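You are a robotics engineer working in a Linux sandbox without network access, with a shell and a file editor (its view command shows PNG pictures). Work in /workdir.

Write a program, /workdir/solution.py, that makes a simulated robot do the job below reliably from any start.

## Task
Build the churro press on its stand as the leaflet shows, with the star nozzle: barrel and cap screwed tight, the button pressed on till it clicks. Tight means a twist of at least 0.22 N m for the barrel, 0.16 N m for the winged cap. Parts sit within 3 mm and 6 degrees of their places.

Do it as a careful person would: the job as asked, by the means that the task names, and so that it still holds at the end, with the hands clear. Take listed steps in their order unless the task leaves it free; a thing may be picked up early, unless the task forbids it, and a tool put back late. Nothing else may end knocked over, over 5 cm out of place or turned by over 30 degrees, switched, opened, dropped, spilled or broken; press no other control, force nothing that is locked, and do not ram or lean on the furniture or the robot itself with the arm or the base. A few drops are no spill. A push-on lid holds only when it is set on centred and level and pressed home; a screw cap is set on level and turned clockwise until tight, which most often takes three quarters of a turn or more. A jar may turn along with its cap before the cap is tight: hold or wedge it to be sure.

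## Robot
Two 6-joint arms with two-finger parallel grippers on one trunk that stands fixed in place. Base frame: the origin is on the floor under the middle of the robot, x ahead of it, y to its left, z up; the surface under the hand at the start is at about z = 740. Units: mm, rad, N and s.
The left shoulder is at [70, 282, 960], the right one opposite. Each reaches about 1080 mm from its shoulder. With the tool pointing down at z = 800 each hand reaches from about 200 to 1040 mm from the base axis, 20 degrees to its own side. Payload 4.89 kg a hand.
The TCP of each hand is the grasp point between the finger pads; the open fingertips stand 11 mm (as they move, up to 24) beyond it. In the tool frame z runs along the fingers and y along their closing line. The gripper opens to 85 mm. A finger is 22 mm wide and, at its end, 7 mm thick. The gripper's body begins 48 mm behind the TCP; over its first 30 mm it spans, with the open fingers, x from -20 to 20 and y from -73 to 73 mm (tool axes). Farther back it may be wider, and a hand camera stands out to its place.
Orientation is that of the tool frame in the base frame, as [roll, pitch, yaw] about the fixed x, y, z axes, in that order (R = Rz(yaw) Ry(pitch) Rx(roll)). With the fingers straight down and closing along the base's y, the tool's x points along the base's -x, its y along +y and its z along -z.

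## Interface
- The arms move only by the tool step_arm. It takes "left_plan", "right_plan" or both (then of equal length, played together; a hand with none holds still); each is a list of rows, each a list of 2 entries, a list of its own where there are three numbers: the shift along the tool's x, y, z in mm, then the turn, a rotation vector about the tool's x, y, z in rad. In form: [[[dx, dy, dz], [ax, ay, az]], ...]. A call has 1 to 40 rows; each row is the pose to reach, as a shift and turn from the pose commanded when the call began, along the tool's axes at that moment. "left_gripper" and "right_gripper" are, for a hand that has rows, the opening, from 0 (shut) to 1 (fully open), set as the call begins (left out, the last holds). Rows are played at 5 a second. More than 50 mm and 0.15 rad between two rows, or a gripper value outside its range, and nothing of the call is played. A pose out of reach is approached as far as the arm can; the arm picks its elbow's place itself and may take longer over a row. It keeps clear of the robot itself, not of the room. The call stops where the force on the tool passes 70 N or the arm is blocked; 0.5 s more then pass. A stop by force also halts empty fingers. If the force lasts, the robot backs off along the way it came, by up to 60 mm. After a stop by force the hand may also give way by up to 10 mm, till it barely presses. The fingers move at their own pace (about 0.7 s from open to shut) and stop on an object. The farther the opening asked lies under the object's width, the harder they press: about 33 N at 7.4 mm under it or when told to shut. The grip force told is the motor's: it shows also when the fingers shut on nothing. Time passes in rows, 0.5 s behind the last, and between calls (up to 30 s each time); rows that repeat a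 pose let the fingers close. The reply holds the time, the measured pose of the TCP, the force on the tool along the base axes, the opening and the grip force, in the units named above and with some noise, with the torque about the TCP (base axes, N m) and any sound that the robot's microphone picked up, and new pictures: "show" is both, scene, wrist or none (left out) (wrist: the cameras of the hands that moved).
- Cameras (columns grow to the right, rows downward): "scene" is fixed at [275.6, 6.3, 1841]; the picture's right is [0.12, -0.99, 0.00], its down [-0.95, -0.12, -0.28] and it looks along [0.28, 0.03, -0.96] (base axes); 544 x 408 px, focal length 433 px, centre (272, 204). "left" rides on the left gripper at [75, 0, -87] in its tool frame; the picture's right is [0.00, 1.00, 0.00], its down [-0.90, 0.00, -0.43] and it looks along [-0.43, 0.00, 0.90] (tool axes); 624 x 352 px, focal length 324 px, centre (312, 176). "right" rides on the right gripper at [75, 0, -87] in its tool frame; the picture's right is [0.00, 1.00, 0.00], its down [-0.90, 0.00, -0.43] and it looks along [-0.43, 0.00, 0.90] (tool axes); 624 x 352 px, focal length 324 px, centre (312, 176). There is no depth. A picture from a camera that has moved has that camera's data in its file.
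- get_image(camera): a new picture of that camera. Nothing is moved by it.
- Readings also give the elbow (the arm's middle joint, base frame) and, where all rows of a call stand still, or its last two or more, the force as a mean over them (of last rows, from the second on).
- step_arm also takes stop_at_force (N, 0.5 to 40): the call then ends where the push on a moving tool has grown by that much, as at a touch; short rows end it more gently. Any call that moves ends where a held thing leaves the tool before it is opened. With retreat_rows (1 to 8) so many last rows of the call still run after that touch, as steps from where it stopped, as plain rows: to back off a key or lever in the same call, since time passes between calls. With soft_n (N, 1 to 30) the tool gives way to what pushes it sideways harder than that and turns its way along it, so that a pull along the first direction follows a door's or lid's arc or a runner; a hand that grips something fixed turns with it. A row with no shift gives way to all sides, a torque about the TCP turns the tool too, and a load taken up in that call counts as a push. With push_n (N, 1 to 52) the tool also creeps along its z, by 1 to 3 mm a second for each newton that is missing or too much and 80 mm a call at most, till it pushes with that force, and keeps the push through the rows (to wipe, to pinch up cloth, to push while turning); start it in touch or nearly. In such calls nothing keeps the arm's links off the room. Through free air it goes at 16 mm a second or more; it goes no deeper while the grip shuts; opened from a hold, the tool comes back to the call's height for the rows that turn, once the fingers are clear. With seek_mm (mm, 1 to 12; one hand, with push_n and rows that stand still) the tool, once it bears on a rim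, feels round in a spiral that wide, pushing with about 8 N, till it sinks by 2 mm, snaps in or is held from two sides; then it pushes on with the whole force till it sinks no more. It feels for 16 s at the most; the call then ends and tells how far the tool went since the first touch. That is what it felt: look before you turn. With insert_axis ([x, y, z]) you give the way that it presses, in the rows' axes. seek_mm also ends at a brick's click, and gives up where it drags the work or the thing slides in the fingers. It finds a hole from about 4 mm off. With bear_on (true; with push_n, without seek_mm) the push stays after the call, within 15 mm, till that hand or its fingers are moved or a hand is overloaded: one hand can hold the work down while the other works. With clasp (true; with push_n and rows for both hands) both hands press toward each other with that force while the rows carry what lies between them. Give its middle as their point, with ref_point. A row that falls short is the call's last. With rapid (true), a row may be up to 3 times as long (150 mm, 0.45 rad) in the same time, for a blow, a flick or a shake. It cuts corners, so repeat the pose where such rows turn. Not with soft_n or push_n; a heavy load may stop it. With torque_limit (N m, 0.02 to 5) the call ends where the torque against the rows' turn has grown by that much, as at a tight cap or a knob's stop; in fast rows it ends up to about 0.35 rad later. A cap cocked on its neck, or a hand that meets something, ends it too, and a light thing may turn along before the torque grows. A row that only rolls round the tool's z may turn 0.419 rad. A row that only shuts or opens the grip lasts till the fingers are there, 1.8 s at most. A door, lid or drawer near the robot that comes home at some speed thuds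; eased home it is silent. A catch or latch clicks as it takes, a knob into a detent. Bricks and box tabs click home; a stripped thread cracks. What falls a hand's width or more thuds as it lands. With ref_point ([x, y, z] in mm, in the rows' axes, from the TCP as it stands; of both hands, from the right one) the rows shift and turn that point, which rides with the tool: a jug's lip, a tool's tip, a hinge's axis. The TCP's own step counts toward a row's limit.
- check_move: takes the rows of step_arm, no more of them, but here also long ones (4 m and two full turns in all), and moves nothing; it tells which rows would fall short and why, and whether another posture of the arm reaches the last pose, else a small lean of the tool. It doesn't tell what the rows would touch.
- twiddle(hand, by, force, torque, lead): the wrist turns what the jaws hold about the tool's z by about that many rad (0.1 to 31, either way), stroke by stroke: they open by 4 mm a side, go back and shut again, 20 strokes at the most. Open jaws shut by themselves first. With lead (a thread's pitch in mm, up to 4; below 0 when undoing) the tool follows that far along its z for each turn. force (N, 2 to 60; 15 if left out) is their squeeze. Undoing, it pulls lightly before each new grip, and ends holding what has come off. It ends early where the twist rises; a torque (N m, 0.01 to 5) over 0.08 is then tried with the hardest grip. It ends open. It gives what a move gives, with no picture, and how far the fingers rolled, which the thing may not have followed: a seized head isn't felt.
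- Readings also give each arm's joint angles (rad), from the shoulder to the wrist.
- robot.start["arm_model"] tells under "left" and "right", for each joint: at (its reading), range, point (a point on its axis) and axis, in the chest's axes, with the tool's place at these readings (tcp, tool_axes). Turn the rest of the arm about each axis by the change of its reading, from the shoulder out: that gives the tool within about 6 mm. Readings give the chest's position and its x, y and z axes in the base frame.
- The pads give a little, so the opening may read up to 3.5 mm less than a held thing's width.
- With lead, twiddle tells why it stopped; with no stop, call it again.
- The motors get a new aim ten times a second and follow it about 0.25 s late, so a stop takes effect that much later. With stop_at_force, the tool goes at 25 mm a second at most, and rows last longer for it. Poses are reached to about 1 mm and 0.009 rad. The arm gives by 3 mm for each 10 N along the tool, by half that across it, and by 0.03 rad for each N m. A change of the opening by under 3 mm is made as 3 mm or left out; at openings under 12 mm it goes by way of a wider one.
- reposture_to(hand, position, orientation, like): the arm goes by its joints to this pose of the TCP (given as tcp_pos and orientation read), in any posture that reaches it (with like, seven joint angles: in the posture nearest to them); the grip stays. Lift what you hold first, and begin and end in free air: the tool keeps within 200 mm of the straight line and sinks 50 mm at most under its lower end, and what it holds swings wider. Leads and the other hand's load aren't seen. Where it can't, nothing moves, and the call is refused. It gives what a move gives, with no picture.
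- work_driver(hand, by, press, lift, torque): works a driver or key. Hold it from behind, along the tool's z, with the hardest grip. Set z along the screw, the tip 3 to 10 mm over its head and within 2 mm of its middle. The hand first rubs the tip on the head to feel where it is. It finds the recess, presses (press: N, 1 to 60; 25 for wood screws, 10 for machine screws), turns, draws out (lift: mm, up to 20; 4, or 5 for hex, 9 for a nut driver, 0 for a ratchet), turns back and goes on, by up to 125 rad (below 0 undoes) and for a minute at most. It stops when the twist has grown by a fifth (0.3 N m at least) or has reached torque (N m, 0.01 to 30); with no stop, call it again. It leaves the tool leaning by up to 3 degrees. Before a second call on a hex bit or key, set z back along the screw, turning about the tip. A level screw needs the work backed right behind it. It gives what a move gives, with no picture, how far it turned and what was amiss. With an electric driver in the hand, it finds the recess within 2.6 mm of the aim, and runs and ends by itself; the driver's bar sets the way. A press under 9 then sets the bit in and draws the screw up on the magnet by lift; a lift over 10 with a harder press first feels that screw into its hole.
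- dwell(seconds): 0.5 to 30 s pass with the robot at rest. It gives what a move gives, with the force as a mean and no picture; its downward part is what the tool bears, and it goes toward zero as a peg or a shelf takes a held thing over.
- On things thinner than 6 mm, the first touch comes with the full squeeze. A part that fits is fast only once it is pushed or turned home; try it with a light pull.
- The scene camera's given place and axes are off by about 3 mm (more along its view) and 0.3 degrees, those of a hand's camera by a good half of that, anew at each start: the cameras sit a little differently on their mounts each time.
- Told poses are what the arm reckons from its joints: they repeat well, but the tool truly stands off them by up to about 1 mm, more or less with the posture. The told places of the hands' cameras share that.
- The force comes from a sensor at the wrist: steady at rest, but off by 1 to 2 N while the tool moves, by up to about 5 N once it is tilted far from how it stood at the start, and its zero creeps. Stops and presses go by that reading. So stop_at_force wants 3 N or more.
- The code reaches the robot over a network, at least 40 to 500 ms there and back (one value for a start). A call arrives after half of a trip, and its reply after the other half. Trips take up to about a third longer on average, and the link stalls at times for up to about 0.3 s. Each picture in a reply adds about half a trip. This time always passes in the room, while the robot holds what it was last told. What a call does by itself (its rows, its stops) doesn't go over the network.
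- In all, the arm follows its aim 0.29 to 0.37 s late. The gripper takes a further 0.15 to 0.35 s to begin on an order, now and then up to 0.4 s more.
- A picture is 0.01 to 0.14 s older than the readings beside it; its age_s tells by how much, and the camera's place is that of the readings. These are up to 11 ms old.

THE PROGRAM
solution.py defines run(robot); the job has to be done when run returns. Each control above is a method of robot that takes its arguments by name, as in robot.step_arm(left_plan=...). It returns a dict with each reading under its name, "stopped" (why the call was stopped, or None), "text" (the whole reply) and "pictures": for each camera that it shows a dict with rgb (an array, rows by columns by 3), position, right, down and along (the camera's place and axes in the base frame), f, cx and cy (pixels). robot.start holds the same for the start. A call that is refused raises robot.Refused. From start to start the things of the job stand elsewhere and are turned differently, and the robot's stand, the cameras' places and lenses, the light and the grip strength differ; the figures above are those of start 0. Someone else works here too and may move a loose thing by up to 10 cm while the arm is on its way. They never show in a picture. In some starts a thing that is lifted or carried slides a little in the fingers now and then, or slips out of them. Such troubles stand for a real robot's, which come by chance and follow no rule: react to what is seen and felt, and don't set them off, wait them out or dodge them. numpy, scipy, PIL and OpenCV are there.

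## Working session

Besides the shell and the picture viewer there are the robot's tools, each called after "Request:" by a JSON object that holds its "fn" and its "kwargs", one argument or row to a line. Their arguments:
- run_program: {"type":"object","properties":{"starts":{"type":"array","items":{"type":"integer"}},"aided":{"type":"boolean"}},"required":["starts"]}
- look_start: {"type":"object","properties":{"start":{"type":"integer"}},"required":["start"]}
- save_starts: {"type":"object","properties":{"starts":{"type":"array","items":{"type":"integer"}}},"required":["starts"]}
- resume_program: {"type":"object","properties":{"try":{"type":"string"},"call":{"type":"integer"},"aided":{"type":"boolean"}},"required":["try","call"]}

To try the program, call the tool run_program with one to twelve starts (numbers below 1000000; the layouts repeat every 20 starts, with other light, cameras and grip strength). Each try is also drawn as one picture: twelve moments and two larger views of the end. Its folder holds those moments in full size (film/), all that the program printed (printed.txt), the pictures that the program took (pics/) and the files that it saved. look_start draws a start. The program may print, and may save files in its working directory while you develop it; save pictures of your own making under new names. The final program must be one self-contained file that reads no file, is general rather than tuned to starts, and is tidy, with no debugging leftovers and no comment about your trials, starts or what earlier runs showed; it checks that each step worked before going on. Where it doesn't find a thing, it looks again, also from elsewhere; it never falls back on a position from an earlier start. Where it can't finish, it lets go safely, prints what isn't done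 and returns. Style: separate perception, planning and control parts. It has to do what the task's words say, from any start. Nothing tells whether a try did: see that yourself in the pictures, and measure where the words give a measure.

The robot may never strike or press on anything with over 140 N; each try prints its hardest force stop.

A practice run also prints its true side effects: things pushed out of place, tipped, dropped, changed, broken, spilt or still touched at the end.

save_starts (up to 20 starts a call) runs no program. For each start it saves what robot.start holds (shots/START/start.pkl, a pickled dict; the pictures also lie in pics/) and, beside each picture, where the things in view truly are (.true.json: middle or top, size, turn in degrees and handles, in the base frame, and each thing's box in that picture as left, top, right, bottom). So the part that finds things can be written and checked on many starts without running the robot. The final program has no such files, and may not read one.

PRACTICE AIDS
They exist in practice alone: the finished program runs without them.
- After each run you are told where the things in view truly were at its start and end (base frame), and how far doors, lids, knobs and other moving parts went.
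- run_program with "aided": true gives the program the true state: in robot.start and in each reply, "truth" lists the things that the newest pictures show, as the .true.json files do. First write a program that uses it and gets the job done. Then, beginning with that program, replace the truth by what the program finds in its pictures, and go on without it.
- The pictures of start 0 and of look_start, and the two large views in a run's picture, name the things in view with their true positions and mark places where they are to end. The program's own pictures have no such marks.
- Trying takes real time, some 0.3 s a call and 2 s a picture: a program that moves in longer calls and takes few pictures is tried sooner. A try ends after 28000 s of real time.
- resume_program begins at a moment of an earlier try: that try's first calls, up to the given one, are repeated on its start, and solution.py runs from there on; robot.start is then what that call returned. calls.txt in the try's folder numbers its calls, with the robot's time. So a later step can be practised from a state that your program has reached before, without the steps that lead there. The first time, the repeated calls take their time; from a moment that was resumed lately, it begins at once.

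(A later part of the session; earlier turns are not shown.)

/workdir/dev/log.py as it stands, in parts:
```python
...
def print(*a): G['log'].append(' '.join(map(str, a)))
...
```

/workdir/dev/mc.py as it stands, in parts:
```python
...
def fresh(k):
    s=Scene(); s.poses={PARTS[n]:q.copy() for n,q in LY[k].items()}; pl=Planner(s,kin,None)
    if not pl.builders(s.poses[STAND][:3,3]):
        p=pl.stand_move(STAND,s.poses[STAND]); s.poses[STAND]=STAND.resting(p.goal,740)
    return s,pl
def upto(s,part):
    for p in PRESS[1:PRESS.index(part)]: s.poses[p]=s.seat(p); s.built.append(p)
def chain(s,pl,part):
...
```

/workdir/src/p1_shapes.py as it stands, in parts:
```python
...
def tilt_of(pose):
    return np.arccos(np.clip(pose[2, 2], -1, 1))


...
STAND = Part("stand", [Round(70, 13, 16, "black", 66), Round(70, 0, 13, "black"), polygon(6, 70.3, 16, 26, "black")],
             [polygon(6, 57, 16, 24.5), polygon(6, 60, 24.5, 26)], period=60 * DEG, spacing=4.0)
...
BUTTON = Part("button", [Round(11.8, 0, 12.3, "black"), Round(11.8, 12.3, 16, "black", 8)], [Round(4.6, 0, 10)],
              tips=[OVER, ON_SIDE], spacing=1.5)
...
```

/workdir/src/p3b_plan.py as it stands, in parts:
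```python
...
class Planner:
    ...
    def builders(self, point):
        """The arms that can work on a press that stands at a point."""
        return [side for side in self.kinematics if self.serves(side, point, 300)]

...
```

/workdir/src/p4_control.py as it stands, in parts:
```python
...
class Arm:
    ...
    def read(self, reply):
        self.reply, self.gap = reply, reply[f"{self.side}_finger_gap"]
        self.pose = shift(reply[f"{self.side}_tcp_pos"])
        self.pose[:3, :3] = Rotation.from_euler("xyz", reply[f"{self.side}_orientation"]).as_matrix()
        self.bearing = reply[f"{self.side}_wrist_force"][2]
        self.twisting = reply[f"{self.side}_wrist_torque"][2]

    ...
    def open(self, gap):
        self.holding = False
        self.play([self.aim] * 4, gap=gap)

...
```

```bash
cd /workdir; cat src/p4_control.py src/p5_job.py
```

```text
# ======================================================================================
# Control: one arm with its gripper and camera
# ======================================================================================

class Mishap(Exception):
    """A step went otherwise than planned."""


class Arm:
    """Moves one hand through poses of the base frame, and keeps its latest readings."""
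    ROWS = 20
    GIVE = 0.4  # mm by which the arm gives for each newton of a push
    SLOP = np.repeat([0.6, 0.005], 3)  # by how much a pose is reached otherwise than commanded

    def __init__(self, robot, side):
        self.robot, self.side = robot, side
        self.kinematics = Kinematics(robot.start["arm_model"][side], np.array(robot.start["chest position"]))
        self.read(robot.start)
        self.aim = self.pose
        self.pictures = [robot.start["pictures"][side]]
        self.mount = told_mount(self.pictures[0], self.pose)
        self.holding = False
        self.heard = ""

    def read(self, reply):
        self.reply, self.gap = reply, reply[f"{self.side}_finger_gap"]
        self.pose = shift(reply[f"{self.side}_tcp_pos"])
        self.pose[:3, :3] = Rotation.from_euler("xyz", reply[f"{self.side}_orientation"]).as_matrix()
        self.bearing = reply[f"{self.side}_wrist_force"][2]
        self.twisting = reply[f"{self.side}_wrist_torque"][2]

    def play(self, poses, gap=None, **options):
        """Play poses as rows. Returns why they were cut short, or None."""
        if gap is not None:
            options[f"{self.side}_gripper"] = gap / FULL_GAP
        for first in range(0, len(poses), self.ROWS):
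            batch = np.array(poses[first:first + self.ROWS])
            rows = inverse(self.aim) @ batch
            options[f"{self.side}_plan"] = [[row[:3, 3].tolist(), rotvec_of(row).tolist()] for row in rows]
            try:
                self.read(self.robot.step_arm(**options))
            except self.robot.Refused as refusal:
                raise Mishap(f"a move was refused: {refusal}") from None
            lag = np.r_[batch[-1, :3, 3] - self.pose[:3, 3], rotvec_of(batch[-1] @ inverse(self.pose))]
            self.aim = nudged(self.pose, np.clip(lag, -self.SLOP, self.SLOP), self.pose[:3, 3])
            stop = self.reply["stopped"]
            self.heard += self.reply["text"].partition("heard")[2]
            if self.holding and ("left the tool" in (stop or "") or self.gap < 2):
                self.holding = False
                raise Mishap("it slipped out of the fingers")
            if stop:
                return stop
        return None

    def rows(self, goals, step):
        poses = [self.aim]
        for goal in goals:
            poses += self.kinematics.between(poses[-1], goal, step)
        return poses[1:]

    def move(self, *goals, step=30.0, gap=None):
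        """Go straight from goal to goal through free air. If that fails, go back the way it came."""
        way = [self.aim, *self.rows(goals, step)]
        stop = self.play(way[1:], gap)
        if stop or np.linalg.norm(self.pose[:3, 3] - goals[-1][:3, 3]) > 8:
            got = np.argmin([np.abs((pose - self.pose) / [1, 1, 1, 200]).sum() for pose in way])
            self.play(self.rows(way[got::-1], step))
            raise Mishap(f"the arm didn't get where it was sent: {stop or 'it fell short'}")

    def touch(self, goal, force=4.0, step=2.0):
        """Go slowly towards a goal. Returns whether something was met on the way."""
        return self.play(self.rows([goal], step), stop_at_force=force) is not None

    def push(self, force, seek=None):
        """Push straight down and ease off; with seek, feel round that far for an opening first."""
        options = {"seek_mm": seek, "insert_axis": (-self.aim[2, :3]).tolist()} if seek else {}
        self.play([self.aim] * 8, push_n=force, **options)
        self.play([raised(self.aim, self.GIVE * max(self.bearing, 0))] * 2)

    def screw(self, axis, angle, step, **options):
        """Turn clockwise about an upright axis. Returns how far the hand turned."""
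        start, count = self.pose, int(np.ceil(abs(angle) / step))
        twist = self.kinematics.twist(start)
        turns = [np.r_[0, 0, 0, -Z * angle * (k + 1) / count] for k in range(count)]
        self.play([nudged(self.aim, one, axis) for one in turns], **options)
        return twist - self.kinematics.twist(self.pose)

    def shut(self, hold):
        """Close on something of about the width that the hold has."""
        self.play([self.aim] * 6, gap=0.0)
        if not hold.width - hold.give < self.gap < hold.width + 2.5:
            raise Mishap(f"the fingers closed to {self.gap:.0f} mm instead of {hold.width:.0f}")
        self.holding = True

    def open(self, gap):
        self.holding = False
        self.play([self.aim] * 4, gap=gap)

    def wait(self, seconds):
        self.read(self.robot.dwell(seconds=seconds))

    def steady_twisting(self):
        """The torque about the upright, as the mean of a few readings at rest."""
        readings = []
        for _ in range(4):
            self.wait(0.5)
            readings.append(self.twisting)
        return np.mean(readings)

    def picture(self):
        self.play([self.aim], show="wrist")
        return self.reply["pictures"][self.side]

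    def sight(self, tool, gap):
        return Sight(self.pictures[0], self.mount, tool, gap)

    def look(self):
        picture = self.picture()
        return View(picture, self.mount, self.pose, self.gap)

    def calibrate(self):
        """Measure the camera's true place on the open fingers. Returns whether they were made out."""
        self.pictures.append(self.picture())
        mount, match = true_mount(self.pictures, self.mount)
        if match > 0.45:
            self.mount = mount
        return match > 0.45


# ======================================================================================
# The job
# ======================================================================================

FASTENED = (BARREL, CAP, BUTTON)  # the parts that are screwed or clicked on
THREADS = {BARREL: 15.85, CAP: 12.63}  # how far each thread turns
TIGHT = {BARREL: 0.22, CAP: 0.16}  # the least twists that the task asks for
FIRM = 0.46  # the twist that is aimed at, short of that at which the stand would turn along
PAST_SHOULDER = 26.0  # at this height over its seat, the cap has the plunger's thick rod in its hole
CLICK_FORCE = 20.0


class Failure(Exception):
    """The job can't be finished."""


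class Job:
    """Takes the parts one by one, and sees that each is home before it goes on."""
    STEPS = 30  # the most that are spent on one part
    # Where the left hand looks from, as x, y and heading in degrees; the right one mirrors it.
    PARKING = (330, 400, 0)
    STATIONS = [(350, 200, 0), (560, 200, 0), (770, 200, 0)]
    MORE_STATIONS = [(700, 430, -90), (430, 450, -90), (520, 200, -150), (450, 200, 90), (700, 200, 90)]

    def __init__(self, robot):
        self.arms = {side: Arm(robot, side) for side in ("left", "right")}
        self.scene = Scene()
        self.planner = Planner(self.scene, {side: arm.kinematics for side, arm in self.arms.items()},
                               {side: arm.sight for side, arm in self.arms.items()})
        self.arm = self.arms["right"]  # the one at work; the other is parked
        self.plan = self.in_hand = None  # while a part is held
        self.loose = set(FASTENED)

    # ---- getting about

    @property
    def load(self):
        return self.plan and (self.plan.part, self.in_hand)

    def go(self, goal, gap=FULL_GAP):
        """Bring the hand to a pose, over everything, with the part that it holds or else so far open."""
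        arm, load = self.arm, self.load
        path = self.planner.route(arm.side, arm.aim, goal, arm.gap if load else gap, load)
        if path is None:
            raise Mishap("no way was found for the hand")
        if not load and arm.gap < gap - 3:
            arm.move(path[0], step=45)
        arm.move(*path, step=30 if load else 45, gap=None if load else gap)

    def go_to_station(self, x, y, heading):
        sign = 1 if self.arm.side == "left" else -1
        self.go(self.planner.station(x, sign * y, sign * heading * DEG))

    def use(self, side):
        if side != self.arm.side:
            self.go_to_station(*self.PARKING)
            self.arm = self.arms[side]

    # ---- looking

    def survey(self):
        """Calibrate both cameras and find everything on the table."""
        views = []
        for side in self.arms:
            self.use(side)
            for station in (self.STATIONS[0], *self.MORE_STATIONS):
                self.go_to_station(*station)
                if self.arm.calibrate():
                    break
            for station in self.STATIONS:
                self.go_to_station(*station)
                views.append(self.arm.look())
        self.scene.take_stock(views)
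        self.search(lambda view: self.scene.take_stock([view]), lambda: not self.scene.missing())

    def search(self, study, enough):
        """Study views from all round the table until there are enough."""
        sides = sorted(self.arms, key=lambda side: side != self.arm.side)
        for stations, side in product((self.STATIONS, self.MORE_STATIONS), sides):
            for station in stations:
                if enough():
                    return
                self.use(side)
                self.go_to_station(*station)
                study(self.arm.look())

    def look_for(self, part):
        """Look for a part from here, with an eye on the things round it. Returns whether it was found."""
        view = self.arm.look()
        found = self.scene.find(part, [view])
        self.scene.review(view, part)
        return found

    def locate(self, part, near=None):
        """Look where a part should be and, if it isn't there, everywhere."""
        found = []
        if near is None and part in self.scene.poses:
            near = place(self.scene.poses[part], part.middle)
        if near is not None:
            self.go(self.planner.lookout(self.arm.side, near))
            found.append(self.look_for(part))
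        self.search(lambda view: found.append(self.scene.find(part, [view])), lambda: any(found))
        if not any(found):
            raise Failure(f"the {part.name} is nowhere to be seen")

    def follow_strays(self):
        """Find the things again that someone has moved, since they may now be in the way."""
        for thing in list(self.scene.strayed):
            self.scene.strayed.discard(thing)
            with suppress(Failure):
                self.locate(thing)

    def check_hand(self):
        """Look whether the held part has slid in the fingers. Returns the view."""
        part, view = self.plan.part, self.arm.look()
        in_hand = measure_in_hand(part, self.in_hand, view, self.scene.things(part))
        if in_hand is not None:
            self.in_hand = in_hand
        elif self.plan.into_press:
            raise Mishap("it doesn't lie in the fingers as it should")
        self.scene.poses[part] = view.tool @ self.in_hand
        return view

    # ---- taking and putting down

    def take(self, part, choose):
        """Pick a part up, for the transfer that `choose` plans from where it lies."""
        plan = choose(part, self.scene.poses[part])
        self.use(plan.side if plan else self.planner.nearest_arm(self.scene.poses[part][:3, 3]))
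        self.locate(part)
        for _ in range(4):
            self.follow_strays()
            expected = self.scene.poses[part]
            plan = choose(part, expected)
            if plan is None:
                raise Mishap("no way was found to take it")
            self.use(plan.side)
            self.planner.failed.append(expected @ plan.grasp)
            self.go(self.planner.viewpoint(plan.side, part, expected @ plan.grasp, plan.hold))
            if not self.look_for(part):
                self.locate(part)
            elif alike(part, expected, self.scene.poses[part]) and not self.scene.strayed:
                self.grasp(plan)
                self.planner.failed.pop()
                return
        raise Mishap("it doesn't lie still")

    def grasp(self, plan):
        """Close on the part, lift it a little and see how it lies in the fingers."""
        arm, part, pose = self.arm, plan.part, self.scene.poses[plan.part]
        tool = pose @ plan.grasp
        arm.open(plan.hold.opening)
        self.go(self.planner.backed_off(part, pose, tool, plan.hold), plan.hold.opening)
        if arm.touch(tool, force=6, step=5):
            if np.linalg.norm(arm.pose[:3, 3] - tool[:3, 3]) > 2.5:
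                raise Mishap("the fingers met something on their way in")
            arm.move(raised(tool, arm.pose[2, 3] + 0.5 - tool[2, 3]))
        arm.shut(plan.hold)
        self.plan, self.in_hand = plan, inverse(arm.pose) @ pose
        self.in_hand[1, 3] = inverse(plan.grasp)[1, 3]
        self.scene.fallen.discard(part)
        if not self.is_started():
            arm.heard = ""
            arm.move(raised(arm.aim, 5 if part is STAND else 14), step=10)
            self.check_hand()

    def tool_for(self, pose):
        return pose @ inverse(self.in_hand)

    def release(self):
        """Open the fingers and draw the hand back off the part."""
        arm, part, hold, pose = self.arm, self.plan.part, self.plan.hold, self.arm.pose @ self.in_hand
        self.scene.poses[part], self.plan = pose, None
        arm.open(hold.opening)
        arm.move(self.planner.backed_off(part, pose, arm.aim, hold), step=15)

    def put_down(self):
        """Set the held part on the table where the plan ends, and let go."""
        self.go(self.tool_for(raised(self.planner.landing(self.plan, self.in_hand), 10)))
        self.check_hand()
        part, goal = self.plan.part, self.planner.landing(self.plan, self.in_hand)
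        self.arm.move(self.tool_for(raised(goal, 5)))
        self.arm.touch(self.tool_for(part.resting(goal, self.scene.table - 4)), force=15 if part is STAND else 4)
        self.release()
        self.scene.poses[part] = part.resting(self.scene.poses[part], self.scene.table)

    # ---- fitting

    def over_seat(self, height, on=None):
        """The tool pose that holds the part so high over its seat, turned to end as it should."""
        part = self.plan.part
        seat = self.scene.seat(part, on) @ turn(Z * THREADS.get(part, 0))
        return self.tool_for(raised(like(seat, self.plan.goal, part.period if part in KEYED else 0), height))

    def over_press(self, clearance):
        """The tool pose that holds the part so far above the topmost thing that it has to pass."""
        part = self.plan.part
        height = self.scene.top() + clearance - self.scene.seat(part)[2, 3]
        return self.over_seat(height, PLUNGER if part is CAP else None)

    def line_up(self):
        """Bring the held part right over the press, measuring both from close by."""
        self.go(self.planner.beside(self.arm.side, self.over_press(Planner.HOVER), self.arm.gap, self.load))
        if not self.scene.measure_press(self.check_hand()):
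            self.go(self.planner.lookout(self.arm.side, self.scene.poses[STAND][:3, 3]))
            self.scene.find(STAND, [self.check_hand()])
            raise Mishap("the press isn't where it was")
        self.arm.move(self.over_press(Planner.HOVER), self.over_press(10), step=15)
        self.check_hand()
        self.arm.move(self.over_press(5))

    def height(self):
        """Of the held part over its seat."""
        return (self.arm.pose @ self.in_hand)[2, 3] - self.scene.seat(self.plan.part)[2, 3]

    def sink(self, height, beyond):
        """Let the held part down to a height, or a little beyond, feeling for the opening at a rim."""
        for attempt in range(2):
            if attempt:
                self.arm.push(8, seek=3 + self.plan.mishaps)
            met = self.arm.touch(raised(self.arm.aim, height - beyond - self.height()))
            if self.height() < height + 3.5 and (met or not beyond):
                return
        raise Mishap("it doesn't go in")

    def lower(self):
        """Let the held part down into the press until it bears, or the fingers do."""
        part, entry = self.plan.part, FITTING[self.plan.part][1]
        if part in (STAR, SEAL):
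            entry = self.height() + self.scene.top() - place(self.arm.pose, Z * fingertip(self.arm.gap))[2]
        if part is CAP:
            self.sink(PAST_SHOULDER, 0)
            self.arm.move(self.over_seat(PAST_SHOULDER - 5))
        self.sink(entry, 8)

    def is_started(self):
        """Whether the held part sits on the start of its thread or catch, or deeper."""
        part, pose = self.plan.part, self.arm.pose @ self.in_hand
        return part in FASTENED and self.scene.sits(part, pose, FITTING[part][1] + 2.5, 2.3)

    def set_in(self):
        """Lower the held part into the press, fasten it if it needs that, let go and look."""
        part = self.plan.part
        if not self.is_started():
            self.line_up()
            self.lower()
        if part in THREADS:
            self.screw_tight()
        if part is BUTTON:
            self.click()
        tool = self.arm.aim
        self.release()
        self.inspect(part, tool)

    def screw_tight(self):
        """Turn stroke by stroke, slowly near the end, until the hand at rest feels a twist well over the least."""
        def not_taken():
            return self.height() > max(start - 1.2, 3.5)

        arm, part = self.arm, self.plan.part
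        axis, whole = self.scene.seat(part)[:3, 3], THREADS[part]
        start, zero, turned, twists = self.height(), arm.steady_twisting(), 0.0, [0.0]
        while twists[-1] < FIRM and not (turned > 2 * np.pi and not_taken()):
            slipping = max(twists) > 0.15 and np.argmax(twists) < len(twists) - 18
            if slipping and sorted(twists)[-2] > TIGHT[part] + 0.06:
                break
            if turned > whole + 2 * np.pi:
                raise Failure(f"the {part.name} turns without getting tight")
            room, left = self.planner.room_to_turn(arm.side, part, arm.aim, -1), whole - turned
            if room < 10 * DEG:
                self.regrip(axis)
            elif slipping:
                turned += arm.screw(axis, min(0.6, room), 0.03, push_n=4, torque_limit=0.15)
            elif arm.reply["stopped"] or twists[-1] > 0.09:
                turned += arm.screw(axis, 0.015, 0.02)
            else:
                angle, step = (left - 0.4, 0.14) if left > 0.5 else (0.6, 0.015)
                turned += arm.screw(axis, min(angle, room), step, push_n=4, torque_limit=0.15)
            twists = twists[:1 if slipping else None] + [arm.twisting - zero]
        if not_taken():
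            arm.screw(axis, -min(turned, self.planner.room_to_turn(arm.side, part, arm.aim, 1)) - 0.01, 0.14)
            arm.move(raised(arm.aim, 20), step=5)
            raise Mishap("its thread doesn't take")
        self.loose.discard(part)

    def regrip(self, axis):
        """Let go, turn the hand back as far as there is room, and take hold again."""
        arm, part, hold, pose = self.arm, self.plan.part, self.plan.hold, self.arm.pose @ self.in_hand
        arm.open(hold.opening)
        arm.move(raised(arm.aim, 14 if part is CAP else 1))
        room = self.planner.room_to_turn(arm.side, part, arm.aim, 1)
        back = (room + 0.01) // (hold.step * DEG) * hold.step * DEG
        if not back:
            raise Mishap("there is no room to turn it")
        arm.screw(axis, -back, 0.14)
        z = max((pose @ self.plan.grasp)[2, 3], self.scene.top() - PALM + 4)
        arm.move(upright([*axis[:2], z], yaw_of(arm.aim) + np.pi) @ turn(Y * np.pi), step=8)
        arm.shut(hold)
        self.in_hand = inverse(arm.pose) @ upright([*axis[:2], pose[2, 3]], yaw_of(pose))

    def click(self):
        """Press the held button on, harder if need be, until its catch has been heard."""
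        for force in (CLICK_FORCE, 1.6 * CLICK_FORCE):
            self.arm.push(force)
            if "snap" in self.arm.heard or "click" in self.arm.heard:
                self.loose.discard(BUTTON)
                return

    def inspect(self, part, tool):
        """See how a part sits that the tool has let go of on the press."""
        arm, scene = self.arm, self.scene
        arm.move(self.planner.viewpoint(arm.side, part, tool, FITTING[part][0]))
        arm.open(FULL_GAP)
        if not scene.measure_on_press(part, arm.look(), (0, FITTING[part][1] / 2)):
            scene.fallen.add(part)
            self.locate(part)

    def is_home(self, part):
        """Whether a part was last seen on its seat, and has been fastened if it needs that."""
        return self.scene.sits(part, self.scene.poses[part], 2.5, 3.5) and part not in self.loose

    # ---- the whole

    def work(self, part, done, choose):
        """Take and place a part, and recover from mishaps, until it is as it should be."""
        for _ in range(self.STEPS):
            try:
                if self.plan and not self.arm.holding:
                    self.retrieve()
                elif self.plan and self.plan.mishaps > 3:
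                    self.plan = self.planner.way_out(self.plan, self.in_hand)
                elif self.plan:
                    (self.set_in if self.plan.into_press else self.put_down)()
                elif part not in self.scene.poses:
                    self.locate(part)
                elif done():
                    return
                else:
                    self.take(part, choose)
            except Mishap as mishap:
                print(f"{part.name}: {mishap}")
                if self.plan:
                    self.plan.mishaps += 1
        raise Failure(f"the {part.name} couldn't be put in place")

    def retrieve(self):
        """Look for the part that has left the fingers."""
        part, self.plan = self.plan.part, None
        spot = place(self.arm.pose @ self.in_hand, part.middle)
        del self.scene.poses[part]
        self.scene.fallen.add(part)
        self.arm.wait(2)
        self.locate(part, spot)

    def build(self):
        """Bring the stand within reach if it isn't, and fit the parts in the leaflet's order."""
        scene, planner = self.scene, self.planner
        self.survey()
        self.work(STAND, lambda: planner.builders(scene.poses[STAND][:3, 3]), planner.stand_move)
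        for part in PRESS[1:]:
            self.work(part, lambda: self.is_home(part), planner.move_for)
            scene.build_in(part)
        self.go_to_station(*self.PARKING)

    def let_go(self):
        """Put down what is held, and bring the hand clear, as far as that can be done."""
        with suppress(Mishap):
            if self.plan and self.arm.holding and not self.is_started():
                self.plan = self.planner.way_out(self.plan, self.in_hand)
                self.put_down()
        with suppress(Mishap):
            if self.plan:
                self.release()
            self.go_to_station(*self.PARKING)


def run(robot):
    job = Job(robot)
    try:
        job.build()
        print("The churro press is built.")
    except (Failure, Mishap) as trouble:
        print(f"Stopped, because {trouble}. Not done:", ", ".join(p.name for p in PRESS if p not in job.scene.built))
        job.let_go()
```

```bash
cd /workdir; cat src/p2c_scene.py; cat mk.sh; cat dev/st.py; cat dev/mc.py
```

```text
def like(pose, earlier, period):
    """The pose, spun by whole periods (by any angle, for period 0) to be nearest to an earlier one."""
    if pose[:3, 2] @ earlier[:3, 2] < 0.95:
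        return pose
    spin = yaw_of(inverse(pose) @ earlier)
    return pose @ turn(Z * (spin - (wrap(spin, period) if period else 0)))


class Scene:
    """Where each thing was last seen, and which parts the press has so far."""
    SEARCH_ORDER = (LEAFLET, STAND, STAR, ROUND_NOZZLE, SQUARE_NOZZLE, CAP, RING, HANDLE, BARREL, PLUNGER, BUTTON, SEAL)
    SEEN = 0.2  # the least agreement that counts as a sighting
    SURE = 0.3  # and the least for a thing that may not be in view at all

    def __init__(self):
        self.table = TABLE
        self.poses, self.built = {}, [STAND]
        self.fallen = set()  # the parts that may lie any way
        self.strayed = set()  # the things that aren't where they were last seen

    def things(self, *but):
        return [(part, pose) for part, pose in self.poses.items() if part not in but]

    def missing(self):
        return [part for part in self.SEARCH_ORDER if part not in self.poses]

    def riders(self, stand):
        """The parts that are built on the stand, were it in this pose."""
        return [(part, stand @ inverse(self.poses[STAND]) @ self.poses[part]) for part in self.built[1:]]

    def note(self, part, pose):
        """Record a pose. What is built on the stand goes along with it."""
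        if part in self.poses:
            pose = like(pose, self.poses[part], part.period)
            self.poses.update(self.riders(pose) if part is STAND else ())
        self.poses[part] = pose
        self.strayed.discard(part)

    def find(self, part, views, least=SEEN):
        """Look for a part anywhere in the views."""
        if part is STAND:
            return self.find_stand(views, least)
        if part is SEAL:
            self.find_rest(views)
        others, guesses = self.things(part), [self.grounded(part, self.poses[part])] if part in self.poses else []
        setting = views, others, self.table
        if part is BARREL:
            guesses += standing_barrels(*setting)
        perched = self.perched(part, views, others) if part in self.fallen else []
        pose, score, merit = likeliest(part, candidates(part, *setting, guesses) + perched, *setting)
        if part in self.fallen:
            leaning = likeliest(part, candidates(part, *setting, guesses, propped=True), *setting)
            if leaning[2] > merit + 0.05:
                pose, score = touching(part, leaning[0], views[0], others, self.table), leaning[1]
        if score < least:
            return False
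        self.note(part, pose)
        return True

    def perched(self, part, views, others):
        """The poses in which a black part is seen to lie on the black stand or in the dark mouth of the barrel."""
        poses = []
        if part is BUTTON:
            spots = [self.poses[STAND] @ turn(Z * k * 20 * DEG) @ shift(X * 52) for k in range(18)]
            starts = [part.resting(spot @ rest, self.table + SEAT[RING]) for spot in spots for rest in part.rests[:2]]
            poses = [settle(part, start, views, others, scope=9) for start in starts]
        if part is PLUNGER:
            mouths = [raised(self.seat(BARREL), BARREL.height) @ turn(Z * k * 30 * DEG) for k in range(12)]
            poses = [settle(part, mouth @ shift(X * 14), views, others, scope=9) for mouth in mouths[::2]]
            starts = [mouth @ turn(Y * tilt * DEG) @ shift(-Z * 7) for mouth in mouths for tilt in (15, 35, 55)]
            poses += [settle(part, start, views, others, PROPPED, 9) for start in starts]
        return [pose for pose in poses if joint_agreement(part, pose, views, others) > self.SURE]

    def grounded(self, part, pose):
        """The pose, set right on the table if it is nearly there."""
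        on_table = part.resting(pose, self.table)
        return on_table if abs(on_table[2, 3] - pose[2, 3]) < 4 else pose

    def find_stand(self, views, least):
        """Look for the stand, much of which is hidden once parts are built on it."""
        others, known = self.things(*self.built), self.poses.get(STAND)
        setting = views, others, self.table
        pose = likeliest(STAND, candidates(STAND, *setting, [] if known is None else [known], least=0.05), *setting)[0]
        if pose is None:
            return False
        others += self.riders(pose)
        pose = settle(STAND, pose, views, others)
        if joint_agreement(STAND, pose, views, others) < least:
            return False
        self.note(STAND, pose)
        if known is None or not alike(STAND, pose, known):
            self.read_lettering(views)
        return True

    def take_stock(self, views):
        """Look for everything whose place isn't known: in all views together, then in each by itself."""
        for group in [views] + [[view] for view in views if len(views) > 1]:
            for part in self.missing():
                self.find(part, group)

    def review(self, view, part):
        """Check a view of one part for signs that other loose things have been moved."""
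        for thing, pose in self.things(part, LEAFLET, SEAL_REST, *self.built[1:]):
            others = self.things(thing)
            score, share = agreement(thing, fit(thing, pose, [view], JITTER, others, (3, 1.5)), view, others)
            if score < self.SEEN / 2.5:
                found = self.find(thing, [view], self.SURE)
                if not alike(thing, pose, self.poses[thing]) if found else share > 0.7:
                    self.strayed.add(thing)

    def find_rest(self, views):
        """Look for the wooden rest, by way of the seal that lies on it."""
        others, level = self.things(SEAL, SEAL_REST), self.table + SEAL_REST.height
        seal = likeliest(SEAL, candidates(SEAL, views, others, level), views, others, level)[0]
        if seal is not None:
            others.append((SEAL, seal))
            starts = [upright([*seal[:2, 3], self.table], yaw) for yaw in np.arange(12) * 15 * DEG]
            poses = [settle(SEAL_REST, start, views, others) for start in starts]
            pose, score, _ = likeliest(SEAL_REST, poses, views, others, self.table)
            if score > self.SEEN / 2:
                self.poses[SEAL_REST] = pose

    def read_lettering(self, views):
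        """Turn the stand's frame so that its x runs along the white lettering on it."""
        strip = np.array(list(product(np.arange(-24, 25, 2), np.arange(-60, -49, 2), [16.1])))

        def brightness(pose):
            points = place(pose, strip)
            greys = [v.at(v.light, v.project(points))[v.shows(points, self.things())] for v in views]
            return np.concatenate([*greys, [0]]).mean()

        self.poses[STAND] = max((self.poses[STAND] @ turn(Z * k * STAND.period) for k in range(6)), key=brightness)

    def axis(self, part):
        """Where a part of the press stands, within the play that it has."""
        centre = self.poses[STAND][:2, 3]
        offset = self.poses[part][:2, 3] - centre
        return centre + offset / max(1, np.linalg.norm(offset) / (1.8 if part is PLUNGER else 1.2))

    def seat(self, part, on=None):
        """Where a part belongs. Cap and handle lie along the lettering, as in the leaflet."""
        base = self.poses[STAND]
        return upright([*self.axis(on or GOES_ON[part]), base[2, 3] + SEAT[part]], yaw_of(base))

    def build_in(self, part):
        """Count a part as built, and so as standing level on its seat."""
        pose = self.poses[part]
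        self.poses[part] = upright([*place(pose, part.middle)[:2], self.seat(part)[2, 3]], yaw_of(pose))
        self.built.append(part)

    def top(self):
        """The height of the press so far."""
        return self.poses[STAND][2, 3] + max(SEAT[part] + part.height for part in self.built)

    def measure_press(self, view):
        """Measure closely where the stand is, and then what of the press shows on top."""
        for part in (STAND, *(part for part in self.built[1:] if part in GOES_ON.values() or part in KEYED)):
            others, scope = self.things(part), 10 if part is STAND else 2
            slack = (10, 10, 0.7, 0.002, 0.002, 0.2) if part is STAND else (3, 3, 0.02, 3e-4, 3e-4, 0.1)
            pose = settle(part, self.grounded(part, self.poses[part]), [view], others, slack, scope)
            if part is STAND and BARREL in self.built and alike(STAND, pose, self.poses[STAND], 3):
                pose = like(pose, self.poses[STAND], 0)  # too little of its socket shows to tell its turn
            if agreement(part, pose, view, others)[0] > self.SEEN:
                self.note(part, pose)
            elif part is STAND:
                return False
        return True

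    def measure_on_press(self, part, view, heights):
        """Look for a part that was set on the press, at about one of these heights over its seat."""
        others, seat = self.things(part), self.seat(part)
        spins = yaw_of(self.poses[part]) - yaw_of(seat) + np.array([0, 0.3, -0.3, 0.6] if part in KEYED else [0])
        freedoms = np.diag([4, 4, 0, 0, 0, 0.15 * (part.period > 0)])[[0, 1, 5]]
        starts = [vote(part, raised(seat, height) @ turn(Z * spin), [view], others, freedoms)
                  for height, spin in product(heights, spins)]
        poses = [fit(part, start, [view], (3, 3, 2, 0.03, 0.03, 0.3), others) for start in starts]
        pose, score = max(((p, agreement(part, p, view, others)[0]) for p in poses), key=lambda pair: pair[1])
        if score > self.SEEN:
            self.poses[part] = pose
        return score > self.SEEN

    def sits(self, part, pose, height, aside):
        """Whether a pose has the part upright, and at most so high over its seat and so far aside."""
        offset = place(pose, part.middle) - place(self.seat(part), part.middle)
        return (np.hypot(offset[0], offset[1]) < aside + part.height / 100 and -3 < offset[2] < height
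                and tilt_of(pose) < 5 * DEG)


def measure_in_hand(part, in_hand, view, others):
    """The pose of a held part in the tool frame, or None if it isn't about where it was.

    What a picture tells less well, its depth and a flat part's tilt, stays as given unless it has plainly slid.
    """
    axes, pose, long = view.tool[:3, :3], view.tool @ in_hand, part.height > 100
    lever = np.cross(axes[:, 1], place(pose, part.middle) - view.tool[:3, 3] - 12 * axes[:, 2])
    level = unit(np.cross(axes[:, 1], Z))
    down = np.cross(axes[:, 1], level)
    slides = [np.r_[4 * level, 0, 0, 0], np.r_[9 * down, 0, 0, 0]]
    turns = [0.12 * np.r_[lever, axes[:, 1]]] + [np.r_[0, 0, 0, 0.2 * pose[:3, 2]]] * (part.period > 0)
    starts = [pose] + [vote(part, shift(down * sunk) @ pose, [view], others, [*slides, turning], 24)
                       for turning in turns for sunk in ((0, 14, 28) if long and tilt_of(pose) < 0.3 else (0,))]
    poses = [fit(part, start, [view], (3, 1, 3, 0.01, 0.05, 0.03), others, axes=axes) for start in starts]
    found, score = max(((p, agreement(part, p, view, others)[0]) for p in poses), key=lambda pair: pair[1])
    if score < Scene.SEEN:
        return None
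    pose, ends = like(pose, found, 0), np.outer([0, part.height], Z)
    tilting = (0.003, 0.01) if long else (1e-4, 1e-4)
    steady = fit(part, pose, [view], (0.5, 0.5, 0.01, *tilting, 0.03), others, axes=axes)
    lift = np.abs((found[2, :3] - pose[2, :3]) @ part.corners.T).max()
    moved = np.linalg.norm(place(found, ends) - place(pose, ends), axis=1).max() + lift > 1.4 + part.radius / 50
    slid = moved and score > agreement(part, steady, view, others)[0] + 0.07
    return inverse(view.tool) @ (found if slid else steady)
#!/bin/bash
# mk.sh [final]: assemble solution.py
cd /workdir
if [ "$1" = final ]; then cat src/p*.py > solution.py; else cat src/p*.py dev/log.py $1 > solution.py; fi
python3 -c "import ast;ast.parse(open('solution.py').read())" && wc -l solution.py
# st.py RUNGLOB : notable events
import sys,glob,re
for d in sorted(glob.glob(f'/workdir/runs/{sys.argv[1]}*'),key=lambda d:(d.split('/')[-1][:3],int(d.split('start')[-1]))):
    try: L=open(d+'/log.txt').read().split('\n')
    except FileNotFoundError: continue
    ev=[];part=''
    for l in L:
        m=re.match(r'\[(\d+) p(\d+) t(\d+)\] +(.*)',l)
        if m:
            p,b=m[2],m[4]
            if b.startswith('=='): part=b[3:].split()[-1]
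            elif 'OTHER' in b or 'STRAYED' in b: ev.append(f'{part}@p{p}:'+b[:70])
            elif b.startswith('hand SLID') and len(sys.argv)>2:
                v=re.findall(r'\[([^\]]*)\]',b); ev.append(f"{part}@p{p}:slid({','.join(v[0].split())};{','.join(v[1].split())})")
            elif b.startswith('hand NONE'): ev.append(f'{part}@p{p}:handNONE')
            elif b.startswith('push') and 'seek' in b: ev.append(f'{part}@p{p}:seek')
            elif b.startswith('find') and 'False' in b: ev.append(f'{part}@p{p}:notfound')
            elif b.startswith('seated') and 'False' in b: ev.append(f'{part}@p{p}:notseated')
            elif b.startswith('stock') and ('missing []' not in b or 'err' in b): ev.append(b[:110])
            elif b.startswith('!') and 'snap' not in b and 'first touch' not in b and 'sank' not in b: ev.append(f'{part}@p{p}:'+b[:90])
            elif b.startswith('END'): ev.append(f't{m[3]} {b}')
        elif l and not l.startswith('The churro'): ev.append(f'"{l[:80]}"')
    out=[]
    for e in ev:
        if not out or re.sub(r'@p\d+','',out[-1])!=re.sub(r'@p\d+','',e): out.append(e)
    print(d.split('/')[-1],' | '.join(out if len(out)<16 else out[:13]+['...']+out[-2:]))
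# mc.py MODE N [parts]: offline Monte-Carlo of planning. MODE: plain | moved | fallen
exec(open('/workdir/dev/rv.py').read())
import os,collections
st=pickle.load(open('/workdir/shots/0/start.pkl','rb'))
kin={s:Kinematics(st['arm_model'][s],np.array(st['chest position'])) for s in ('left','right')}
if not os.path.exists('/workdir/tmp/layouts.pkl'):
    LY={}
    for d in sorted(glob.glob('/workdir/runs/0[23]*')):
        k=int(d.split('start')[-1])%20
        try: V=pickle.load(open(d+'/views.pkl','rb'))
        except Exception: continue
        es=[e for e in (V or {}).values() if all(p.name in e['things'] for p in PRESS) and len(e['built'])==1]
        if es: LY[k]=es[0]['things']
    pickle.dump(LY,open('/workdir/tmp/layouts.pkl','wb'))
LY=pickle.load(open('/workdir/tmp/layouts.pkl','rb'))
def fresh(k):
    s=Scene(); s.poses={PARTS[n]:q.copy() for n,q in LY[k].items()}; pl=Planner(s,kin,None)
    if not pl.builders(s.poses[STAND][:3,3]):
        p=pl.stand_move(STAND,s.poses[STAND]); s.poses[STAND]=STAND.resting(p.goal,740)
    return s,pl
def upto(s,part):
    for p in PRESS[1:PRESS.index(part)]: s.poses[p]=s.seat(p); s.built.append(p)
def chain(s,pl,part):
    out=[];t=time.process_time()
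    for _ in range(6):
        pose=s.poses[part]; p=pl.move_for(part,pose)
        if p is None: out.append('NONE'); break
        leans=[np.degrees(np.arccos(np.clip(-(q@p.grasp)[2,2],-1,1))) for q in (pose,p.goal)]
        tool=pose@p.grasp; load=(part,inverse(p.grasp))
        r=pl.route(p.side,raised(tool,14),raised(p.goal,s.top()+22-p.goal[2,3] if p.into_press else 10)@p.grasp,p.hold.width,load)
        r2=pl.route(p.side,pl.lookout(p.side,place(pose,part.middle)),pl.backed_off(part,pose,tool,p.hold),p.hold.opening)
        out.append(p.side[0]+('F' if p.into_press else '%.0f(%.0f/%.0f)'%(np.degrees(tilt_of(p.goal)),*leans))+('' if r else 'NOROUTE')+('' if r2 else 'NOWAYIN'))
        if p.into_press: break
        s.poses[part]=part.resting(p.goal if tilt_of(p.goal)>1.4 else upright(p.goal[:3,3],yaw_of(p.goal)),740)
    else: out.append('LOOP')
    return out,time.process_time()-t
def scatter(s,part,rng,rest,centre,far):
    for _ in range(200):
        a=rng.uniform(0,7); r=far*rng.uniform(0.2,1)
        pose=turn(Z*rng.uniform(0,7))@rest@turn(Z*(0 if part.period else rng.uniform(0,7))); pose=shift(centre+r*np.array([np.cos(a),np.sin(a),0])-place(pose,part.middle))@pose
        pose=part.resting(pose,740); pts=place(pose,np.vstack([part.corners,part.skin]))
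        if pts[:,0].min()>330 and min(o.distance(place(inverse(q),pts)).min() for o,q in s.things(part))>GAP and min(part.distance(place(inverse(pose),place(q,o.corners))).min() for o,q in s.things(part))>GAP: return pose
    return s.poses[part]
GAP=float(os.environ.get('GAP',3))
if __name__=='__main__' and len(sys.argv)>1:
    mode,N=sys.argv[1],int(sys.argv[2]); names=sys.argv[3:]
    parts=[p for p in PRESS[1:] if not names or p.name.split()[-1] in names]
    for part in parts:
      for ri,rest in enumerate(part.rests if mode=='fallen' else [None]):
        C=collections.Counter();T=[];bad=[]
        for n in range(N):
            k=n%20; rng=np.random.default_rng(n); s,pl=fresh(k); upto(s,part); mid=place(s.poses[part],part.middle)
            if mode=='moved': q=s.poses[part].copy(); q[:3,3]=0; s.poses[part]=scatter(s,part,rng,q,mid,100)
            if mode=='fallen': u=rng.uniform(); s.poses[part]=scatter(s,part,rng,rest,mid*u+(1-u)*s.poses[STAND][:3,3],100)
            c,t=chain(s,pl,part); T.append(t); key=' '.join(c)
            if 'NO' in key or 'LOOP' in key: bad.append(f'{n}:{key}')
            else: C[' '.join(x[1:] for x in c)]+=1
        print(part.name,'' if rest is None else round(np.degrees(tilt_of(rest))),f't{np.mean(T):.1f}/{max(T):.0f}',C.most_common(4),'BAD',len(bad),bad[:5],flush=True)
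```

```bash
cd /workdir; cat > tmp/b1.py <<'EOF'
import sys
sys.argv=['x']
exec(open('/workdir/dev/mc.py').read())
for k in range(20):
    s,pl=fresh(k); upto(s,BUTTON)
    p0=s.poses[BUTTON].copy()
    c,t=chain(s,pl,BUTTON)
    if len(c)>1: print(k,c,round(t,1),p0[:3,3].round(),np.degrees(tilt_of(p0)).round(),s.poses[STAND][:3,3].round(),pl.builders(s.poses[STAND][:3,3]))
EOF
timeout 500 python3 tmp/b1.py; python3 dev/st.py 053
```

```text
0 ['r90(45/45)', 'l0(45/45)', 'rF'] 6.3 [651.  60. 756.] 180.0 [457.  85. 743.] ['left', 'right']
13 ['r0(0/0)', 'lF'] 1.3 [ 909. -150.  740.] 0.0 [790. 124. 740.] ['left']
053_start120 seal@p23:! stopped in row 10 (left hand): the held thing left the tool   | "seal: it slipped out of the fingers" | "barrel: it doesn't lie still" | barrel@p38:! stopped in row 16 (left hand): the held thing left the tool   | "barrel: it slipped out of the fingers" | handle@p64:! stopped in row 12 (left hand): the held thing left the tool : thud  | "wooden handle: it slipped out of the fingers" | t886 END built 9 cpu 71 
053_start121 t736 END built 9 cpu 43 
053_start122 @p8:notfound | ring@p10:notfound | ring@p15:seek | t741 END built 9 cpu 48 
053_start123 t732 END built 9 cpu 46 
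053_start124 ring@p13:OTHER MOVED stand [815.0, 63.0, 769.0] [815.0, 62.0, 753.0] | t867 END built 9 cpu 50 
053_start125 t684 END built 9 cpu 42 
053_start126 ring@p13:! stopped in row 1 (left hand): the held thing left the tool   | "nozzle ring: it slipped out of the fingers" | t778 END built 9 cpu 49 
053_start127 barrel@p38:handNONE | "barrel: it doesn't lie in the fingers as it should" | barrel@p39:handNONE | "barrel: it doesn't lie in the fingers as it should" | barrel@p40:handNONE | "barrel: it doesn't lie in the fingers as it should" | barrel@p41:handNONE | "barrel: it doesn't lie in the fingers as it should" | barrel@p42:handNONE | barrel@p43:notfound | barrel@p53:handNONE | "barrel: it doesn't lie in the fingers as it should" | barrel@p54:handNONE | ... | "RuntimeError: often short" | t1148 END built 6 cpu 146 RuntimeError: often short
053_start128 barrel@p28:! approach stopped [-18.6   5.8  18.8] [1.4 1.8 3.4] stopped in row 13 (right hand): the f | "barrel: the fingers met something on their way in" | handle@p53:! stopped in row 7 (right hand): the held thing left the tool   | "wooden handle: it slipped out of the fingers" | t848 END built 9 cpu 50 
053_start129 ring@p13:OTHER MOVED stand [810.0, -56.0, 769.0] [811.0, -55.0, 753.0] | nozzle@p21:! stopped in row 10 (left hand): the held thing left the tool   | "star nozzle: it slipped out of the fingers" | seal@p35:! stopped in row 13 (right hand): the held thing left the tool   | "seal: it slipped out of the fingers" | barrel@p48:handNONE | "barrel: the arm didn't get where it was sent: it fell short" | barrel@p49:handNONE | cap@p64:! stopped in row 9 (right hand): the held thing left the tool   | "winged cap: it slipped out of the fingers" | t913 END built 9 cpu 79 
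053_start130 t832 END built 9 cpu 45 
053_start131 ring@p13:OTHER MOVED stand [778.0, -9.0, 769.0] [779.0, -9.0, 753.0] | t793 END built 9 cpu 52 
```

```bash
cd /workdir; awk '/== barrel/,/== plunger/' runs/053_start120/log.txt | cut -c1-190 | head -50; echo; awk '/== barrel/,/== plunger/' runs/053_start128/log.txt | cut -c1-190 | head -24
```

```text
[101 p30 t230] == barrel
[101 p30 t230]  plan ('left', False, 'lean45/45', 'tilt90>0', array([762.8, -47. , 744. ])) 2.4s
[103 p31 t238]  find barrel True 0.36 err[-1.4  0.1 -0.4] tilt90/90 0.2s
[103 p31 t238]  plan ('left', False, 'lean45/45', 'tilt90>0', array([762.6, -46.9, 744. ])) 1.0s
[105 p32 t245]  find barrel True 0.42 err[-1.2 -0.6 -0.6] tilt90/90 0.2s
[105 p32 t245]  plan ('left', False, 'lean45/45', 'tilt90>0', array([768.8, -36.6, 744. ])) 1.0s
[107 p33 t250]  find barrel True 0.40 err[-72.9 -35.7  -0.4] tilt90/90 0.3s
[107 p33 t250]  plan ('left', False, 'lean33/60', 'tilt90>0', array([747.1, -71.7, 744. ])) 0.9s
[109 p34 t256]  find barrel True 0.38 err[-0.5 -0.2 -0.8] tilt90/90 0.2s
[109 p34 t256]  plan ('left', False, 'lean45/45', 'tilt90>0', array([769.5, -36.2, 744. ])) 0.8s
[111 p35 t262]  find barrel True 0.53 err[-73.1 -36.   -0.4] tilt90/90 0.2s
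barrel: it doesn't lie still
[111 p35 t262]  plan ('left', False, 'lean33/60', 'tilt90>0', array([746.9, -72. , 744. ])) 0.6s
[113 p36 t268]  find barrel True 0.36 err[-1.7 -0.2 -0.5] tilt90/90 0.2s
[113 p36 t268]  plan ('left', False, 'lean45/45', 'tilt90>0', array([768.3, -36.2, 744. ])) 0.9s
[115 p37 t275]  find barrel True 0.42 err[-1.2 -0.6 -0.5] tilt90/90 0.2s
[119 p37 t286]  shut 46.0 43.3
[121 p38 t289]  hand SLID 0.32 d [0.4 0.3 0.2] [ 0.1  0.2 -0.3] err[-1.1 -0.9 -0.1] tilt90/90
[122 p38 t294]   ! stopped in row 16 (left hand): the held thing left the tool  
barrel: it slipped out of the fingers
[126 p39 t303]  find barrel True 0.48 err[-1.4 -0.4 -0.5] tilt90/90 1.8s
[126 p39 t303]  plan ('left', False, 'lean45/45', 'tilt90>0', array([800.6,  91.6, 744. ])) 1.2s
[128 p40 t310]  find barrel True 0.44 err[-1.6 -0.6 -0.5] tilt90/90 1.4s
[128 p40 t310]  plan ('left', False, 'lean45/45', 'tilt90>0', array([800.4,  91.4, 744. ])) 1.1s
[130 p41 t317]  find barrel True 0.37 err[-1.1 -0.4 -0.5] tilt90/90 1.8s
[134 p41 t330]  shut 46.0 43.5
[136 p42 t332]  hand SLID 0.37 d [ 0.2 -0.4  0.2] [-0.   0.3  0.1] err[-0.5 -0.2  0.5] tilt90/90
[138 p43 t338]  hand 0.28 d [-0.4 -0.1 -0.1] [ 0.  -0.1 -0. ] err[-0.1 -1.   0. ] tilt0/0
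[140 p43 t341]  touch True z741.1 [0.  1.3 1.1]
[142 p43 t345]  plan ('left', True, 'lean0/0', 'tilt0>0', array([457. ,  85.7, 788.2])) 0.1s
[145 p44 t352]  find barrel True 0.41 err[-0.8 -0.3 -0.5] tilt0/0 0.2s
[145 p44 t352]  plan ('left', True, 'lean0/0', 'tilt0>0', array([457. ,  85.7, 788.2])) 0.1s
[147 p45 t357]  find barrel True 0.34 err[-0.7 -0.2 -0.8] tilt0/0 0.3s
[151 p45 t367]  shut 46.8 43.4
[153 p46 t369]  hand 0.31 d [-0.   0.1 -0. ] [ 0.   0.2 -0. ] err[-0.6 -0.1 -0.9] tilt0/0
[155 p47 t376]  hand 0.50 d [ 0.2 -0.  -0. ] [-0.   0.1  0. ] err[-1.   0.3 -0.8] tilt0/0
[155 p47 t376]  base True 0.43 err[-0.5  0.1 -0.6] tilt0/0 | e ring 0.44 [-0.1  0.2]
[157 p48 t378]  hand 0.48 d [ 0.1 -0.1 -0. ] [ 0.   0.1 -0. ] err[-1.  -0.4 -0.4] tilt0/0
[159 p48 t382]  touch True h7.8 [-0.1  0.8 -0.5]
[165 p48 t393]  screw 3.05/3.05 M 0.05 h6.4 [0.  0.7 2.9] 
[172 p48 t410]  shut 46.8 43.4
[175 p48 t421]  screw 5.76/5.76 M 0.02 h3.6 [-0.4  0.6  2.7] 
[182 p48 t439]  shut 46.0 43.8
[185 p48 t451]  screw 5.76/5.76 M 0.02 h0.8 [ 0.7  0.4 -0.3] 
[192 p48 t469]  shut 46.8 43.3
[193 p48 t471]  screw 0.88/0.88 M 0.03 h0.4 [-0.7  0.8  2.3] 
[195 p48 t478]  screw 0.37/0.60 M 0.01 h0.3 [-0.6  0.6  0.4] STOP
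[196 p48 t479]  screw 0.00/0.01 M 0.2 h0.3 [-0.2  0.4 -0.5] 
[197 p48 t480]  screw 0.02/0.01 M 0.27 h0.2 [ 0.1  0.6 -0.3] 
[198 p48 t481]  screw 0.01/0.01 M 0.29 h0.2 [ 0.   0.5 -0.3] 

[86 p26 t204] == barrel
[86 p26 t204]  plan ('right', False, 'lean30/60', 'tilt90>0', array([ 532.5, -342.9,  744. ])) 1.6s
[90 p27 t217]  find barrel True 0.31 err[-0.  -0.6 -0.5] tilt90/90 0.2s
[90 p27 t217]  plan ('right', False, 'lean47/45', 'tilt90>0', array([ 533. , -342.6,  744. ])) 0.6s
[92 p28 t224]  find barrel True 0.40 err[-0.4 -0.2 -0.3] tilt90/90 0.1s
[95 p28 t233]  ! approach stopped [-18.6   5.8  18.8] [1.4 1.8 3.4] stopped in row 13 (right hand): the force on the tool change
barrel: the fingers met something on their way in
[95 p28 t233]  plan ('right', False, 'lean47/45', 'tilt90>0', array([ 532.6, -342.2,  744. ])) 0.5s
[98 p29 t241]  find barrel True 0.47 err[-0.5 -0.4  0.5] tilt90/90 0.2s
[98 p29 t241]  plan ('right', False, 'lean45/45', 'tilt90>0', array([ 523.5, -341.4,  744. ])) 0.6s
[100 p30 t248]  find barrel True 0.50 err[-0.3 -0.1  0.3] tilt90/90 0.2s
[104 p30 t259]  shut 46.0 19.8
[106 p31 t262]  hand SLID 0.53 d [-0.2  0.1  0.3] [ 0.1 -0.3  0. ] err[-0.3 -0.5 -0.1] tilt89/90
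[108 p32 t268]  hand 0.45 d [-0.2 -0.1  0.2] [ 0.  -0.2 -0.1] err[-0.3 -0.3 -0.4] tilt0/1
[110 p32 t271]  touch True z740.9 [ 1.6  0.6 -0.1]
[112 p32 t276]  plan ('right', True, 'lean0/0', 'tilt0>0', array([612.7,   5. , 788.4])) 0.1s
[115 p33 t282]  find barrel True 0.41 err[-0.8 -1.  -0.5] tilt0/0 0.2s
[115 p33 t282]  plan ('right', True, 'lean0/0', 'tilt0>0', array([612.7,   5. , 788.4])) 0.1s
[117 p34 t287]  find barrel True 0.30 err[-0.7 -0.5 -0.7] tilt0/0 0.2s
[121 p34 t298]  shut 46.8 19.9
[123 p35 t300]  hand 0.37 d [-0.  0.  0.] [-0.1  0.2  0. ] err[-0.3 -0.5 -1.1] tilt0/0
[126 p36 t308]  hand 0.46 d [-0.3  0.   0. ] [-0.  -0.2 -0. ] err[ 0.5 -0.6 -1.1] tilt0/0
[126 p36 t308]  base True 0.45 err[ 0.1 -0.2 -0.8] tilt0/0 | e ring 0.62 [-0.1  0.3]
[128 p37 t312]  hand 0.56 d [0.1 0.1 0. ] [-0.   0.1  0. ] err[-0.3  0.4 -0.8] tilt0/0
```

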